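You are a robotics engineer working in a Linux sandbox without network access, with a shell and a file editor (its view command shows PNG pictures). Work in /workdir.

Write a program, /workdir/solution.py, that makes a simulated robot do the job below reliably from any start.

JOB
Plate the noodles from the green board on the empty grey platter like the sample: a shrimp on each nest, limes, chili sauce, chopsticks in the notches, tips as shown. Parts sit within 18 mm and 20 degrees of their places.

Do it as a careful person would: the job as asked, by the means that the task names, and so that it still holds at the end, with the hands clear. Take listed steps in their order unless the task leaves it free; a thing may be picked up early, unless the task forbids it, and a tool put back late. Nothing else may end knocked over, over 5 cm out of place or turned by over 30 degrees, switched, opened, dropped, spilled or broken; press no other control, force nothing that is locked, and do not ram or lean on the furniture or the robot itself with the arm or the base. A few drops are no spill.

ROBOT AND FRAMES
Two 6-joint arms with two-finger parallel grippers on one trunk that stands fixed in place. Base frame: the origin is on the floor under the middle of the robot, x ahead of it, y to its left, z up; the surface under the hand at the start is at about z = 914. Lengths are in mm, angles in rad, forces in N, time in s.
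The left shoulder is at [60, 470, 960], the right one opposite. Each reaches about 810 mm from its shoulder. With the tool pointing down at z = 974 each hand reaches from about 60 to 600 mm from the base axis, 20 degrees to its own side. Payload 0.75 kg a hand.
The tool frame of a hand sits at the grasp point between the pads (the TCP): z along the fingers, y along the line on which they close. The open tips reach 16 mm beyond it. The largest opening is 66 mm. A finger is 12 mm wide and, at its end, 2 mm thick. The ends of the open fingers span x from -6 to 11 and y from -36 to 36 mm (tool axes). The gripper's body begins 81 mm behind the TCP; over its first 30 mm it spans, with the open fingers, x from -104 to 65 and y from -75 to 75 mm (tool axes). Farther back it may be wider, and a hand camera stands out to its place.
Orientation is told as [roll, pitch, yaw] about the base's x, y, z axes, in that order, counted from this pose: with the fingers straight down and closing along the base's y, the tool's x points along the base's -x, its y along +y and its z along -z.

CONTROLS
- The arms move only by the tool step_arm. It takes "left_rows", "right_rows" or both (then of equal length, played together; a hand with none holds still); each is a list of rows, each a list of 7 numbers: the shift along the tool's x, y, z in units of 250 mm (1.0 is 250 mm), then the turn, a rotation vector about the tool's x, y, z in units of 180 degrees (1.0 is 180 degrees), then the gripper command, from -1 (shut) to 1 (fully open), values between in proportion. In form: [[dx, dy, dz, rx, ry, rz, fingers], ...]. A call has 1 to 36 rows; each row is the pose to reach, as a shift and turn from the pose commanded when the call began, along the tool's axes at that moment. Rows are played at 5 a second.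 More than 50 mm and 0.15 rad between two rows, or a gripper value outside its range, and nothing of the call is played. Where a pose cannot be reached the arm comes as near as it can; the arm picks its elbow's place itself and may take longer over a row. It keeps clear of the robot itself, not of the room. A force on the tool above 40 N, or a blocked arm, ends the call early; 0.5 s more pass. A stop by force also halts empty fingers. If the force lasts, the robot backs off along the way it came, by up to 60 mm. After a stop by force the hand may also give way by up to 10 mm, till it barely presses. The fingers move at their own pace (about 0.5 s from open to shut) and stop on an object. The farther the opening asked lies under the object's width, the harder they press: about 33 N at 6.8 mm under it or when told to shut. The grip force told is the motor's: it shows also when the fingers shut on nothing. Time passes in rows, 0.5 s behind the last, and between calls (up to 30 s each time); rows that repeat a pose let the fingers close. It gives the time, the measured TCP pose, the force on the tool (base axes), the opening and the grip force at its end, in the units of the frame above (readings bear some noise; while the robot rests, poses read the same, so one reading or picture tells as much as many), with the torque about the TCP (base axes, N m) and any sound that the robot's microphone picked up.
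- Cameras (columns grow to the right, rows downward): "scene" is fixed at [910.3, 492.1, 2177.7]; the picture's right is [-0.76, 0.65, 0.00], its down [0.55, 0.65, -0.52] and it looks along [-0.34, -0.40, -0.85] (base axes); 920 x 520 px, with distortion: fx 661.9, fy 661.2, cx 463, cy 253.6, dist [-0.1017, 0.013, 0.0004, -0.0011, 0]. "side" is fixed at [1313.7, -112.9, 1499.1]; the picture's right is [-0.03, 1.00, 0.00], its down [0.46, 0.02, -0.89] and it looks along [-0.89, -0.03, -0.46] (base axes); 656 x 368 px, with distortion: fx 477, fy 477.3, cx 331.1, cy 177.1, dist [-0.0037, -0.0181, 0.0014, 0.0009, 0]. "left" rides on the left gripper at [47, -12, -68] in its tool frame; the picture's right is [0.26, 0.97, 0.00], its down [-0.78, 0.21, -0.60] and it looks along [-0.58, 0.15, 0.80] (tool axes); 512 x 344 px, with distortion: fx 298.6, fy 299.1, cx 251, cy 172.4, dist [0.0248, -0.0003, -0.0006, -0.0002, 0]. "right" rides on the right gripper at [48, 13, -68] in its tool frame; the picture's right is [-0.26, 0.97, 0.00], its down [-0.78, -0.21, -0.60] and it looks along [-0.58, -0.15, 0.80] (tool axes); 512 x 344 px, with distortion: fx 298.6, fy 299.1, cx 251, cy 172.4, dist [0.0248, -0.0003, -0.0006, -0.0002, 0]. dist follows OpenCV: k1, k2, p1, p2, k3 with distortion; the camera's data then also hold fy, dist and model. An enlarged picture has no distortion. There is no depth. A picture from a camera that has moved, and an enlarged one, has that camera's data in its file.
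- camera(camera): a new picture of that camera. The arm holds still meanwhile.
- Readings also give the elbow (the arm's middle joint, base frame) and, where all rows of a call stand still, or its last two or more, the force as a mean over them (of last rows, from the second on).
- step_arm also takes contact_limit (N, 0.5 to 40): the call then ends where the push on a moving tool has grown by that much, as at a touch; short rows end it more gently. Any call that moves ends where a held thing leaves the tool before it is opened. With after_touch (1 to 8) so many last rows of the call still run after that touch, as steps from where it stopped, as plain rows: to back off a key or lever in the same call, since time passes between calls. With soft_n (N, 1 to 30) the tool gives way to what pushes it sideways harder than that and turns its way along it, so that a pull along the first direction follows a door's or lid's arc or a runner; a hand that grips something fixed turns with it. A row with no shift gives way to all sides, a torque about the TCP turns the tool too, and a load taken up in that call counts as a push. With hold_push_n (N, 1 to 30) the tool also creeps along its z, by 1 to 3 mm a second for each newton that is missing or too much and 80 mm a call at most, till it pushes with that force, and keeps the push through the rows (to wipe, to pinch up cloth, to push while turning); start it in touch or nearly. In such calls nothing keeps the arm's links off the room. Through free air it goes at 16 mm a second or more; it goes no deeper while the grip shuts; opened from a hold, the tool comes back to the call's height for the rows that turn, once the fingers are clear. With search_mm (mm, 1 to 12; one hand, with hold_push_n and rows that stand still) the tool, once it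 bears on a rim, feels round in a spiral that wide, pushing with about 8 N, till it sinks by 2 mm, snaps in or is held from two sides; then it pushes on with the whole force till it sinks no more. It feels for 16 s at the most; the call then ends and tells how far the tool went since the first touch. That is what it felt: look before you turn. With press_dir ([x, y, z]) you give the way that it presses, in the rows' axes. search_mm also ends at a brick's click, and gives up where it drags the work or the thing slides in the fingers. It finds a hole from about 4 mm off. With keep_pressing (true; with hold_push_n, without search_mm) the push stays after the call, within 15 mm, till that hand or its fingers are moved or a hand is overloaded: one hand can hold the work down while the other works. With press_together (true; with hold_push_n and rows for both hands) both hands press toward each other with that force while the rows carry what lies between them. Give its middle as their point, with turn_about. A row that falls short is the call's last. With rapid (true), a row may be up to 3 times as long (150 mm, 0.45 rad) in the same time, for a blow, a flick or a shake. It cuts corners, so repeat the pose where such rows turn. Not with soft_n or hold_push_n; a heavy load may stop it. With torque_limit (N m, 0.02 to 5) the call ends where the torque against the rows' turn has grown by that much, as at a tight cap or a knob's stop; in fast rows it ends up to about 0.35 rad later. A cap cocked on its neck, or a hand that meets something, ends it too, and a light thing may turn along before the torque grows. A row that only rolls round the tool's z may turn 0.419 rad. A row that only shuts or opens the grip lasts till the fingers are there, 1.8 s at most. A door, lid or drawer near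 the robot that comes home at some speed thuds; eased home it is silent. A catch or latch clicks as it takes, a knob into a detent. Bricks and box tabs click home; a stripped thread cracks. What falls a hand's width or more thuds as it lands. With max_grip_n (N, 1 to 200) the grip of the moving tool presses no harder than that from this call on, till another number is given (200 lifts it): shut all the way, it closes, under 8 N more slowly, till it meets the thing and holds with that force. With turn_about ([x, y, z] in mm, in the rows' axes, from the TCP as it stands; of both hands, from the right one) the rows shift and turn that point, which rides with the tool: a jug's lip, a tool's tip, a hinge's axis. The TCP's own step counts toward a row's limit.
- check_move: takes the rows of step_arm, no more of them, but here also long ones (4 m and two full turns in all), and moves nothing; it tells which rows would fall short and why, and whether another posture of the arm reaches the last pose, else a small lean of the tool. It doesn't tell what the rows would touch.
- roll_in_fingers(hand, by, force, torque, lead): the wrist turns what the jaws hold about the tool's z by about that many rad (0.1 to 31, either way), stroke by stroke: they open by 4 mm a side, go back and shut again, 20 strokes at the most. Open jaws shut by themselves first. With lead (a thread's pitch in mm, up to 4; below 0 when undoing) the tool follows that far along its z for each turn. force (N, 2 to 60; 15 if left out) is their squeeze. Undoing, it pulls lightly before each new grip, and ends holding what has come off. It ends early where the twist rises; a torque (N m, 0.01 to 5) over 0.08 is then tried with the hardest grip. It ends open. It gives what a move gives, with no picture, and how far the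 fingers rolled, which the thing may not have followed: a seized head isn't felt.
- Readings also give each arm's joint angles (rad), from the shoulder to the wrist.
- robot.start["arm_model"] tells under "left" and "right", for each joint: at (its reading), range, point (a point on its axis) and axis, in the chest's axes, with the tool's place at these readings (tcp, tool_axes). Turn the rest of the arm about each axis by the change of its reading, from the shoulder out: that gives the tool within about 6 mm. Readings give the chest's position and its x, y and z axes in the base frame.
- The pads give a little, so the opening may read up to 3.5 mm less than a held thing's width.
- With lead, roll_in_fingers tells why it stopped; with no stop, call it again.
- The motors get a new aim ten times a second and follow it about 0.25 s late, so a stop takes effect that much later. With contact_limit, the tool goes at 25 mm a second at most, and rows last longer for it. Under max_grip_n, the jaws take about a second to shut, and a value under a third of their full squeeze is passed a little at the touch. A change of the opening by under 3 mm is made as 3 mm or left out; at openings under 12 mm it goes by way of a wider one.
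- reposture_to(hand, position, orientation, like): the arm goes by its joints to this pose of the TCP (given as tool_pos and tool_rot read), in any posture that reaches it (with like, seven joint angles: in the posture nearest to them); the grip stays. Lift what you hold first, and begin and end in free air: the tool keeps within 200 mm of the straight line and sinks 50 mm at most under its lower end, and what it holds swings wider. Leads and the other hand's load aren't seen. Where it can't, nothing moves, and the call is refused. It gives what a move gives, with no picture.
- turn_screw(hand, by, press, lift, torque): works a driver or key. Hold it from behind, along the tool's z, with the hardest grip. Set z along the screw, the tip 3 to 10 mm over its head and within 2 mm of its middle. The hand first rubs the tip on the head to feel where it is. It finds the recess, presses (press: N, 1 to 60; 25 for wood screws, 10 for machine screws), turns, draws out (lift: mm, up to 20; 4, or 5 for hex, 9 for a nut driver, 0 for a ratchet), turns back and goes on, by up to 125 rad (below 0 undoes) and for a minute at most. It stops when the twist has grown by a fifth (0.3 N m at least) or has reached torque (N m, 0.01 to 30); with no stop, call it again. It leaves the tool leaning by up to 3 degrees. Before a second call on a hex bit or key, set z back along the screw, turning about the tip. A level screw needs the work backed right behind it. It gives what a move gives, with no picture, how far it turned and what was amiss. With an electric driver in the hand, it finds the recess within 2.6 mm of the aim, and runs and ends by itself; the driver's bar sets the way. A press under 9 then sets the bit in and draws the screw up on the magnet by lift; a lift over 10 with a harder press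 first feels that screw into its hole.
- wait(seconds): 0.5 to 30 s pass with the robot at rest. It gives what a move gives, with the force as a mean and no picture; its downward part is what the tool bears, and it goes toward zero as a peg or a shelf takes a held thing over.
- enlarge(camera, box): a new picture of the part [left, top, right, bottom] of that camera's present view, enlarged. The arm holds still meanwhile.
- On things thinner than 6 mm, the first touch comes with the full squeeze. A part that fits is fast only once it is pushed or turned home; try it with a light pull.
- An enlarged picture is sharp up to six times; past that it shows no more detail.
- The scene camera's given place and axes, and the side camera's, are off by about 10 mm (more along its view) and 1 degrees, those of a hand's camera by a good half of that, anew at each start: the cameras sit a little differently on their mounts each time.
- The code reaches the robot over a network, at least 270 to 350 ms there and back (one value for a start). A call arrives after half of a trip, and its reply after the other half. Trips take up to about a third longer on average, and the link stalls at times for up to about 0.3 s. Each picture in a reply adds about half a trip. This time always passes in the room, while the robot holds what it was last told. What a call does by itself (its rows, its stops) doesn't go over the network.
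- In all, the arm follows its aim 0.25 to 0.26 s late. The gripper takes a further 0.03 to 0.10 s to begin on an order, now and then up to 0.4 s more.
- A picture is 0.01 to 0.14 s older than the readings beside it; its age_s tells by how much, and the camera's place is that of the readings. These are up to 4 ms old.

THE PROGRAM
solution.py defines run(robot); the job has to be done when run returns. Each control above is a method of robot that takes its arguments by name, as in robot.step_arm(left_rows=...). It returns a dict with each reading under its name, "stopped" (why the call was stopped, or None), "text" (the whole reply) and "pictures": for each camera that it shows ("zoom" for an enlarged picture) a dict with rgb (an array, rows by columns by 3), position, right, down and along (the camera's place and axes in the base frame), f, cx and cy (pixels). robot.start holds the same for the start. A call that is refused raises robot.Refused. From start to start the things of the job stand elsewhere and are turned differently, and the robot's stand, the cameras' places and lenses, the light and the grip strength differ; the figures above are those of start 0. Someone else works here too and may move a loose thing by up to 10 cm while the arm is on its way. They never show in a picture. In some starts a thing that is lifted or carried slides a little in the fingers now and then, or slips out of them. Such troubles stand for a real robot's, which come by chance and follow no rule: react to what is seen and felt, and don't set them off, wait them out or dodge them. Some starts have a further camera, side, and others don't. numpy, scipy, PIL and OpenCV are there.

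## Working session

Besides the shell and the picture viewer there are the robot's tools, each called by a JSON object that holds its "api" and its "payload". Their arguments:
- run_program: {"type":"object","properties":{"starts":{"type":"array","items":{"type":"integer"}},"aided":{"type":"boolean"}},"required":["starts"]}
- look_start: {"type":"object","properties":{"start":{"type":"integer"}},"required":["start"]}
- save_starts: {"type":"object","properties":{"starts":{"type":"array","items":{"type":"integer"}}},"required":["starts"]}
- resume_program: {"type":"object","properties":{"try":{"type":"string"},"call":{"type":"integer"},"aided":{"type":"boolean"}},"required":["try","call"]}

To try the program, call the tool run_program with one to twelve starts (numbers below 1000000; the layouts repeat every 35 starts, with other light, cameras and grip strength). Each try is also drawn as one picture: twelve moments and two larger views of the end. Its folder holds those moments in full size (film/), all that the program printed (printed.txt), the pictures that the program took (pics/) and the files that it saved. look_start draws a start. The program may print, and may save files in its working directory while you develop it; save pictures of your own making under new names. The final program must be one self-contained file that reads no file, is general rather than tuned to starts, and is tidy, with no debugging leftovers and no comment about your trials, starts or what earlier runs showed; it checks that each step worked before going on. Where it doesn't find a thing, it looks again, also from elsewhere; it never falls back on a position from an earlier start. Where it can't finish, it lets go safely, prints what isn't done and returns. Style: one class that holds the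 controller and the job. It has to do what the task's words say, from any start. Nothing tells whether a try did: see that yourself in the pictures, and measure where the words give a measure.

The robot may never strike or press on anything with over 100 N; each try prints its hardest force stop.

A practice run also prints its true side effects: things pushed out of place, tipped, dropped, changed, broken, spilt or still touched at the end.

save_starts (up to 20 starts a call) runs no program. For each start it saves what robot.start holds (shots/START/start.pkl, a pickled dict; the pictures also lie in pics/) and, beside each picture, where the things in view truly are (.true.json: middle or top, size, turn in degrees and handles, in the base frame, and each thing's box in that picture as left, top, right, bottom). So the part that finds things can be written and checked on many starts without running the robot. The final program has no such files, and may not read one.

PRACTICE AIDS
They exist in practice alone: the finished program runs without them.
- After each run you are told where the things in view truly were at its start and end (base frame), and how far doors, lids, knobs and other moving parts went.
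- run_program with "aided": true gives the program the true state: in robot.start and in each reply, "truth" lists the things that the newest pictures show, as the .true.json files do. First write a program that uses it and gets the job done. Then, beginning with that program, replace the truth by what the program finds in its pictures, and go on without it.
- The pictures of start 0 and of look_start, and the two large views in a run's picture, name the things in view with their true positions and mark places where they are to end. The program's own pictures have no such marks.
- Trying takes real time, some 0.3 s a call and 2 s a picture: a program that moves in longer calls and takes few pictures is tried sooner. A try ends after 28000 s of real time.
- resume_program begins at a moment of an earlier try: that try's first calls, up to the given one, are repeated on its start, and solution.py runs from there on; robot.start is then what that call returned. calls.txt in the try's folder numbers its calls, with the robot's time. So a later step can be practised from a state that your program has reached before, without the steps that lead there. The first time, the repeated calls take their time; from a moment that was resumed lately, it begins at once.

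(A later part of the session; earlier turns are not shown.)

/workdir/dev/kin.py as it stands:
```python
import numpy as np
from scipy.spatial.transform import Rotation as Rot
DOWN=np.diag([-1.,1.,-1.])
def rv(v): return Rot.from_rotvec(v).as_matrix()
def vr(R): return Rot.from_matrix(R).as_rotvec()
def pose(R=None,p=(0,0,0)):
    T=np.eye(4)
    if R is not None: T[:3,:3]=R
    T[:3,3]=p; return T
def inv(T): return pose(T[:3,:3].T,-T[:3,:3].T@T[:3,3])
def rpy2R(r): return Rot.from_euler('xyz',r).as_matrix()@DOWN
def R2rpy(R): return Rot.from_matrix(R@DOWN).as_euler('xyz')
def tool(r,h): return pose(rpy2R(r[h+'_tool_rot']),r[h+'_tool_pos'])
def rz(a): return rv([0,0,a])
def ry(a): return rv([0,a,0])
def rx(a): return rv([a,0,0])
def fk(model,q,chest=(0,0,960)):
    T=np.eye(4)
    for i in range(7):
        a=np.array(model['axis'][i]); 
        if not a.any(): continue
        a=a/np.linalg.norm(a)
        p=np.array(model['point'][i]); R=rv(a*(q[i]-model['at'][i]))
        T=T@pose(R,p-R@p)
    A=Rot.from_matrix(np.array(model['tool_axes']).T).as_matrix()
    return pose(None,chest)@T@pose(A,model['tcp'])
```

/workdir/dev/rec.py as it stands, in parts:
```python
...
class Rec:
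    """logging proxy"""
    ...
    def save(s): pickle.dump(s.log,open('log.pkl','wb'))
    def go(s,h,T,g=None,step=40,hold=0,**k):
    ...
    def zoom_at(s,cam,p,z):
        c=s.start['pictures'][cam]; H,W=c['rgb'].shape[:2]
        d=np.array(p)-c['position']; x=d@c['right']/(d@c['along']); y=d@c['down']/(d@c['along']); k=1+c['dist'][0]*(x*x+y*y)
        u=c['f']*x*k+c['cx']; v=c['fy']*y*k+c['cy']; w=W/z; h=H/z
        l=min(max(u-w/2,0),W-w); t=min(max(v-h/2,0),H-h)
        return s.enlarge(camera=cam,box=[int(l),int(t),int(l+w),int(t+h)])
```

View /workdir/dev/a.png

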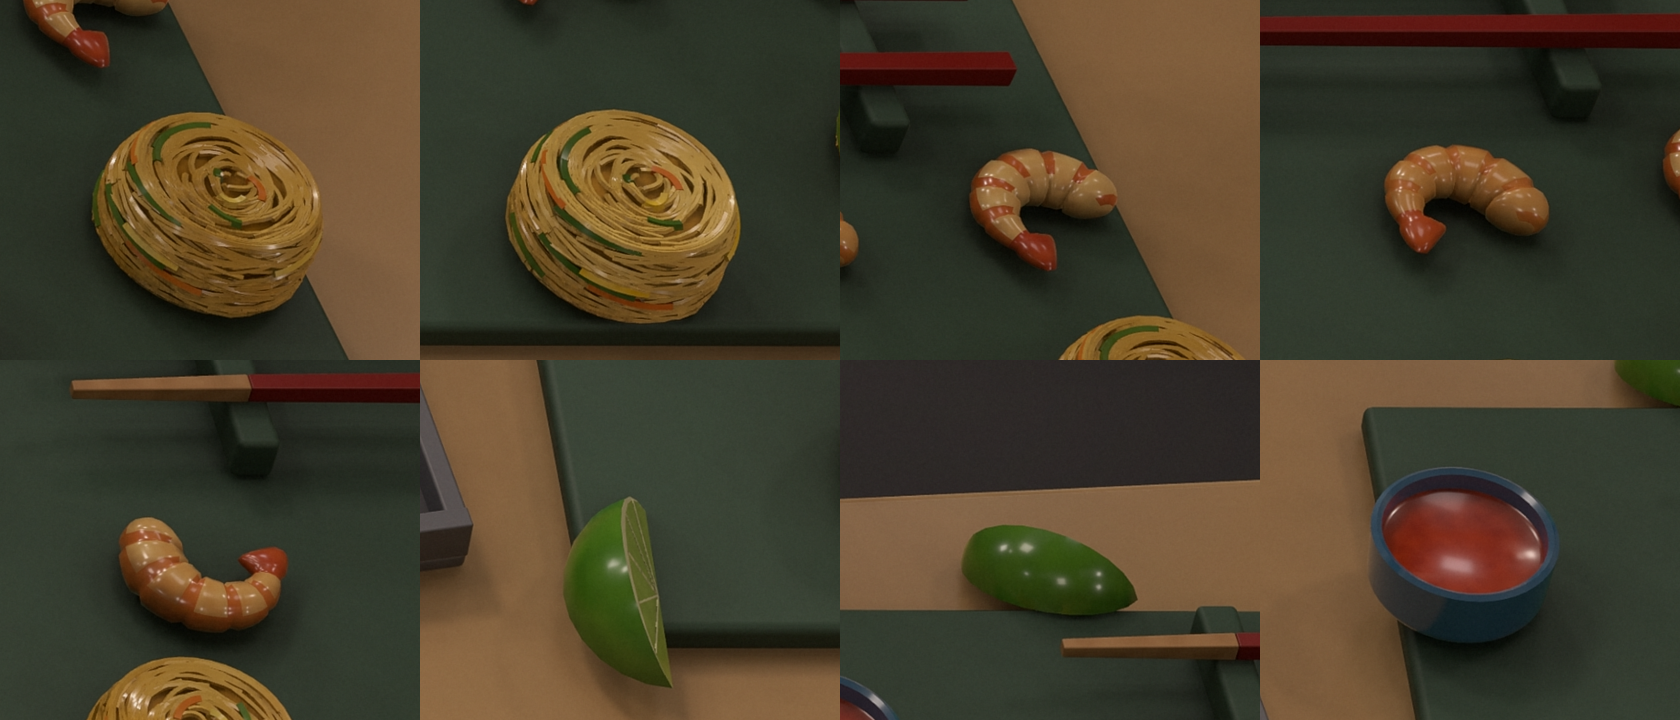

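View /workdir/dev/b.png

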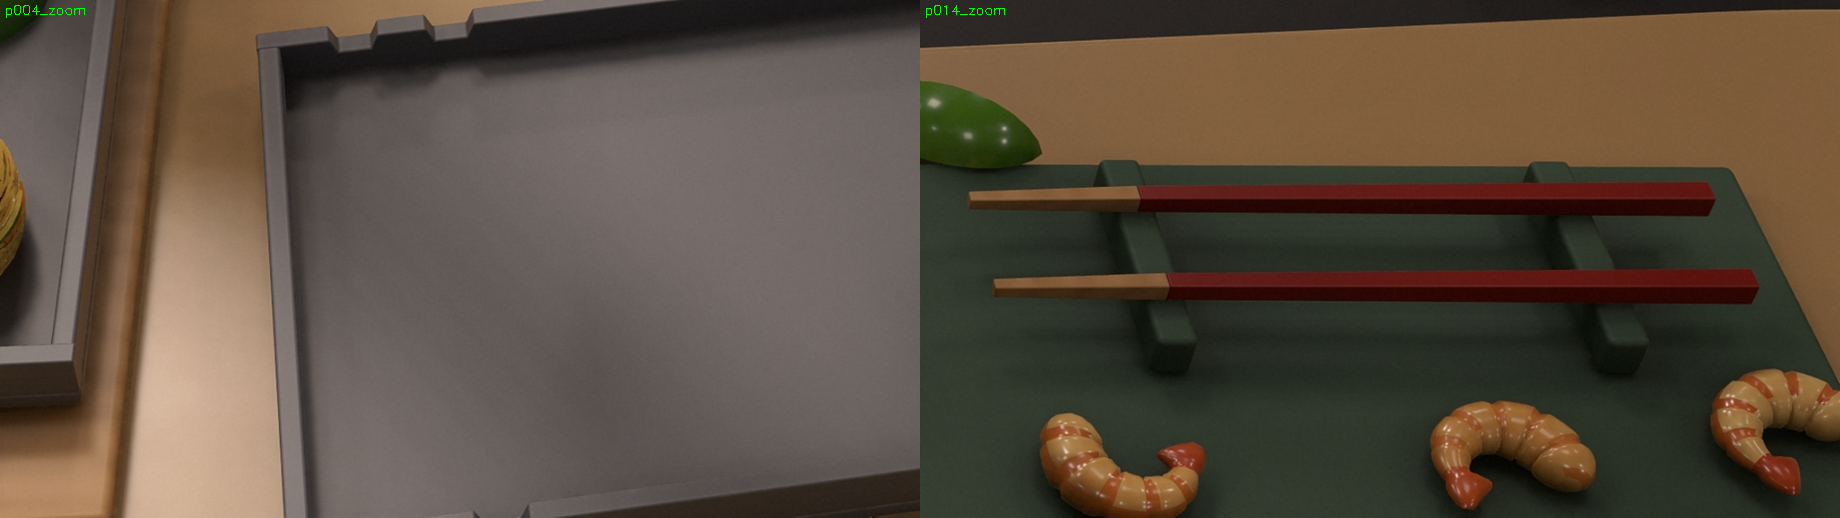

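View /workdir/dev/c.png

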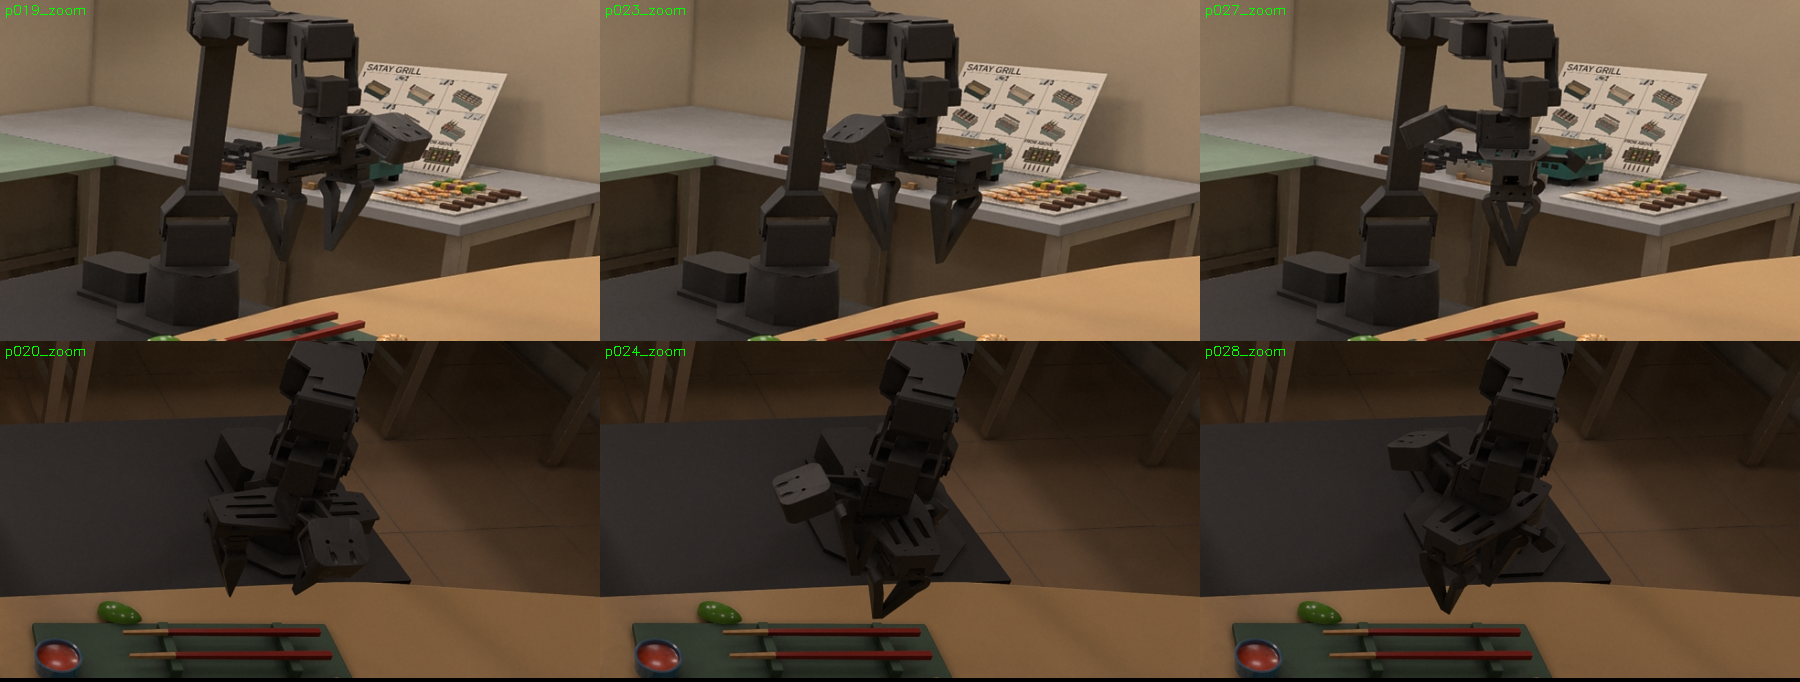

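View /workdir/dev/d.png

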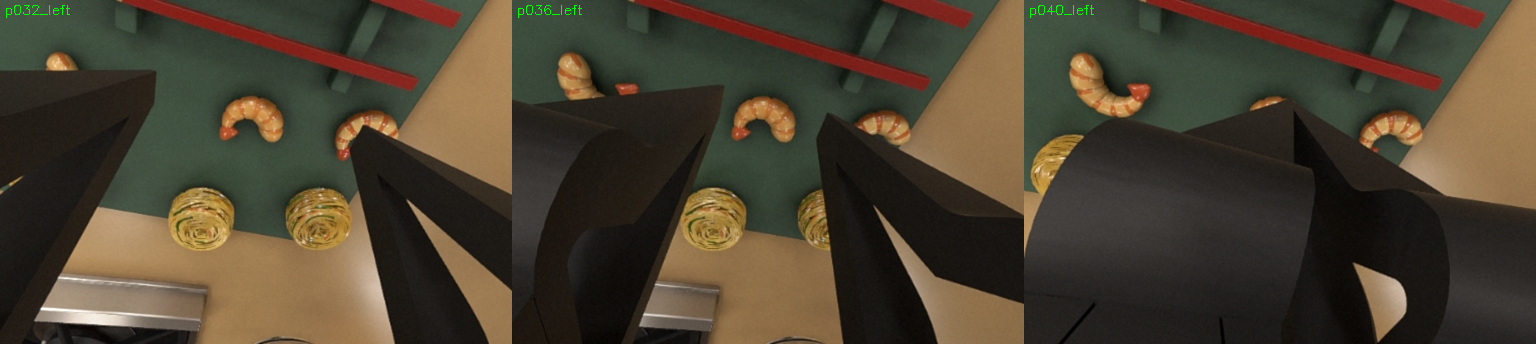

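```bash
cd /workdir; cat >> dev/kin.py <<'E'
SG={'left':-1,'right':1}
def ik(h,T):
    s=SG[h]; sh=np.array([60,-470*s,960.])
    w=T[:3,3]-199.7*T[:3,2]-sh
    a=np.arctan2(w[1],w[0]); r=np.hypot(w[0],w[1]); d=np.linalg.norm(w); L1=np.hypot(300,60); L2=300
    if d>L1+L2-1: return None
    al=np.arccos((L1*L1+d*d-L2*L2)/(2*L1*d)); be=np.arccos((L1*L1+L2*L2-d*d)/(2*L1*L2))
    e1=np.arctan2(w[2],r)+al; q2=np.arctan2(300,60)-e1; e2=e1-(np.pi-be); q4=np.pi/2-e2-q2
    W=(rz(a)@ry(q2+q4)).T@T[:3,:3]
    q6=np.arccos(W[2,2]); q5=np.arctan2(W[1,2],W[0,2]); q7=np.arctan2(W[2,1],-W[2,0])
    return np.array([s*a,q2,0,q4,s*q5,q6,s*q7]),d
def fk0(h,q):
    s=SG[h]; T=pose(rz(s*q[0]),[60,-470*s,960.])@pose(ry(q[1]))@pose(ry(q[3]),[60,0,300])@pose(rz(s*q[4]),[0,0,300])@pose(ry(q[5]))@pose(rz(s*q[6]))@pose(None,[0,0,199.7])
    return T
E
cat > solution.py <<'E'
import sys; sys.path.insert(0,'/workdir/dev')
from rec import *
def run(robot):
    R=Rec(robot)
    tr=robot.start['truth']
    rng=np.random.default_rng(int(abs(robot.start['pictures']['scene']['position'][0])*10))
    park={'left':pose(rz(0.9)@DOWN,[250,700,1140]),'right':pose(rz(-0.9)@DOWN,[250,-700,1140])}
    for h in park: R.go(h,park[h])
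    R.tag='all'; R.camera(camera='scene')
    pl=[t for t in tr if 'platter' in t['name']][0]
    items=[t for t in tr if t['name'].split()[-1] not in('platter','board') and 'sample' not in t['name']]
    c=np.mean([t['centre'] for t in items],0)
    R.tag='board'; R.zoom_at('scene',c,2.4)
    R.tag='platter'; R.zoom_at('scene',pl['centre'],3.2)
    a=np.radians(pl['yaw']); R.tag='notch'; R.zoom_at('scene',np.array(pl['centre'])+125*np.array([np.cos(a),np.sin(a),0]),5)
    R.tag='sample'; R.zoom_at('scene',[pl['centre'][0],pl['centre'][1]-350,940],2.5)
    for t in items:
        if 'chop' in t['name']: continue
        R.tag=t['name']; R.zoom_at('scene',t['centre'],6)
    for h in park:
        s=SG[h]; sh=np.array([60,-470*s,960.])
        R.tag='fingers'; R.camera(camera=h)
        R.enlarge(camera=h,box=[60,20,230,134]); R.enlarge(camera=h,box=[280,20,450,134]); 
        n=0
        for it in range(3000):
            if n>=14: break
            if h=='left' and n<10: t=items[rng.integers(len(items))]; p=np.array(t['centre']); R.tag=t['name']
            else: p=np.array(pl['centre'])+rz(a)@[rng.uniform(-130,130),rng.uniform(-60,60),0]; R.tag='over platter'
            az=np.arctan2(p[1]-sh[1],p[0]-sh[0]); tilt=rng.uniform(-0.1,0.65); yaw=rng.uniform(-1.9,1.9)*rng.uniform(0.3,1)
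            Rt=rz(az+rng.normal()*0.2)@ry(-tilt)@rz(yaw)@DOWN
            T=pose(Rt,p-Rt[:,2]*rng.uniform(40,100)+[0,0,45])
            k=ik(h,T)
            if k is None or k[1]>592 or k[0][5]>2.1: continue
            low=min((T@[x,y,z,1])[2] for x,y,z in[(70,20,-60),(70,-20,-60),(-104,20,-81),(-104,-20,-81),(20,75,-81),(20,-75,-81),(-20,75,-81),(-20,-75,-81),(0,36,16),(0,-36,16)])
            if low<995: continue
            R.go(h,T,hold=2); R.camera(camera=h); n+=1
        R.go(h,pose(DOWN,[330,-300*s,1140])); R.go(h,park[h])
    R.save()
E
python3 - <<'E'
import sys,pickle; sys.path.insert(0,'/workdir/dev')
from kin import *
L=pickle.load(open('/workdir/runs/005_start1/log.pkl','rb'))
for n,k,r in L:
    if n in('step_arm','start'):
        for h in('left','right'):
            T=tool(r,h); q=r[h+'_joint angles']; F=fk0(h,q); 
            print(h,np.round(T[:3,3]-F[:3,3],1),np.round(vr(T[:3,:3]@F[:3,:3].T),3),np.round(ik(h,T)[0]-q,3))
E
```

```text
left [-0.4  0.2  0.2] [-0.001 -0.001  0.002] [ 0.001 -0.002  0.     0.003 -0.    -0.001  0.002]
right [-0.3 -0.4 -0.1] [-0.001 -0.001  0.   ] [ 0.001 -0.002  0.     0.004 -0.001 -0.001  0.   ]
left [-0.5 -0.4  0.2] [-0.001 -0.001  0.001] [ 0.    -0.002  0.     0.002  0.001  0.     0.001]
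right [-0.2 -0.3 -0.2] [-0.001 -0.001  0.   ] [ 0.001 -0.002  0.     0.003 -0.001 -0.001  0.   ]
left [-0.  -0.3 -0.2] [-0.001 -0.002  0.001] [-0.    -0.001  0.     0.002  0.002 -0.002  0.001]
right [-0.3 -0.2  0.3] [ 0.001 -0.003  0.   ] [ 0.001 -0.003  0.     0.003 -0.001 -0.003  0.   ]
left [-0.1  0.1  0.6] [-0.001 -0.004  0.002] [ 0.001 -0.003  0.     0.002 -0.001 -0.003  0.003]
right [-0.4 -0.5  0.1] [ 0.001  0.    -0.002] [-0.001 -0.003  0.     0.003  0.001 -0.001  0.001]
left [-0.7  0.1  0.2] [-0.002 -0.001  0.   ] [ 0.    -0.004  0.     0.004  0.001 -0.003  0.   ]
right [ 0.1 -0.5  0.1] [-0.    -0.002 -0.002] [-0.001 -0.002  0.     0.002 -0.001 -0.002  0.002]
left [-0.9  0.1  0.1] [-0.001  0.001  0.   ] [ 0.    -0.003  0.     0.003  0.001 -0.     0.001]
right [-0.  -0.5 -0.2] [-0.001 -0.001 -0.002] [-0.    -0.001  0.     0.002 -0.001 -0.001  0.002]
left [-0.5  0.  -0.5] [-0.    -0.001  0.001] [ 0.001 -0.002  0.     0.005 -0.    -0.003  0.002]
right [-0.4 -0.4  0.2] [ 0.001 -0.001 -0.001] [-0.    -0.003  0.     0.003  0.    -0.002  0.001]
left [-0.5  0.  -0.5] [ 0.002 -0.001  0.   ] [ 0.002 -0.001  0.     0.004 -0.002 -0.002  0.002]
right [-0.4 -0.4  0.3] [ 0.001 -0.001 -0.   ] [-0.    -0.003  0.     0.002  0.    -0.001  0.   ]
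left [-0.   0.  -0.5] [ 0.002 -0.001  0.   ] [ 0.001  0.     0.     0.002 -0.002 -0.001  0.001]
right [ 0.1 -0.1  0.2] [ 0.001 -0.001 -0.   ] [-0.001 -0.001  0.     0.001  0.    -0.001 -0.   ]
left [-0.1  0.  -0.5] [ 0.002 -0.001  0.   ] [ 0.001 -0.     0.     0.002 -0.002 -0.002  0.001]
right [-0.  -0.1  0.3] [ 0.001 -0.001 -0.   ] [-0.    -0.001  0.     0.001  0.    -0.001  0.   ]
left [-0.1 -0.1  0.1] [ 0.002 -0.001  0.   ] [ 0.001 -0.     0.    -0.    -0.002  0.     0.001]
right [-0.  -0.1  0.4] [ 0.001 -0.003 -0.   ] [ 0.    -0.002  0.     0.001 -0.001 -0.002  0.001]
left [-0.1 -0.1  0. ] [ 0.002 -0.001  0.   ] [ 0.001 -0.     0.     0.    -0.002  0.     0.001]
right [-0.4 -0.4  0.4] [ 0.    -0.002 -0.   ] [ 0.    -0.002  0.     0.001 -0.001 -0.     0.001]
```

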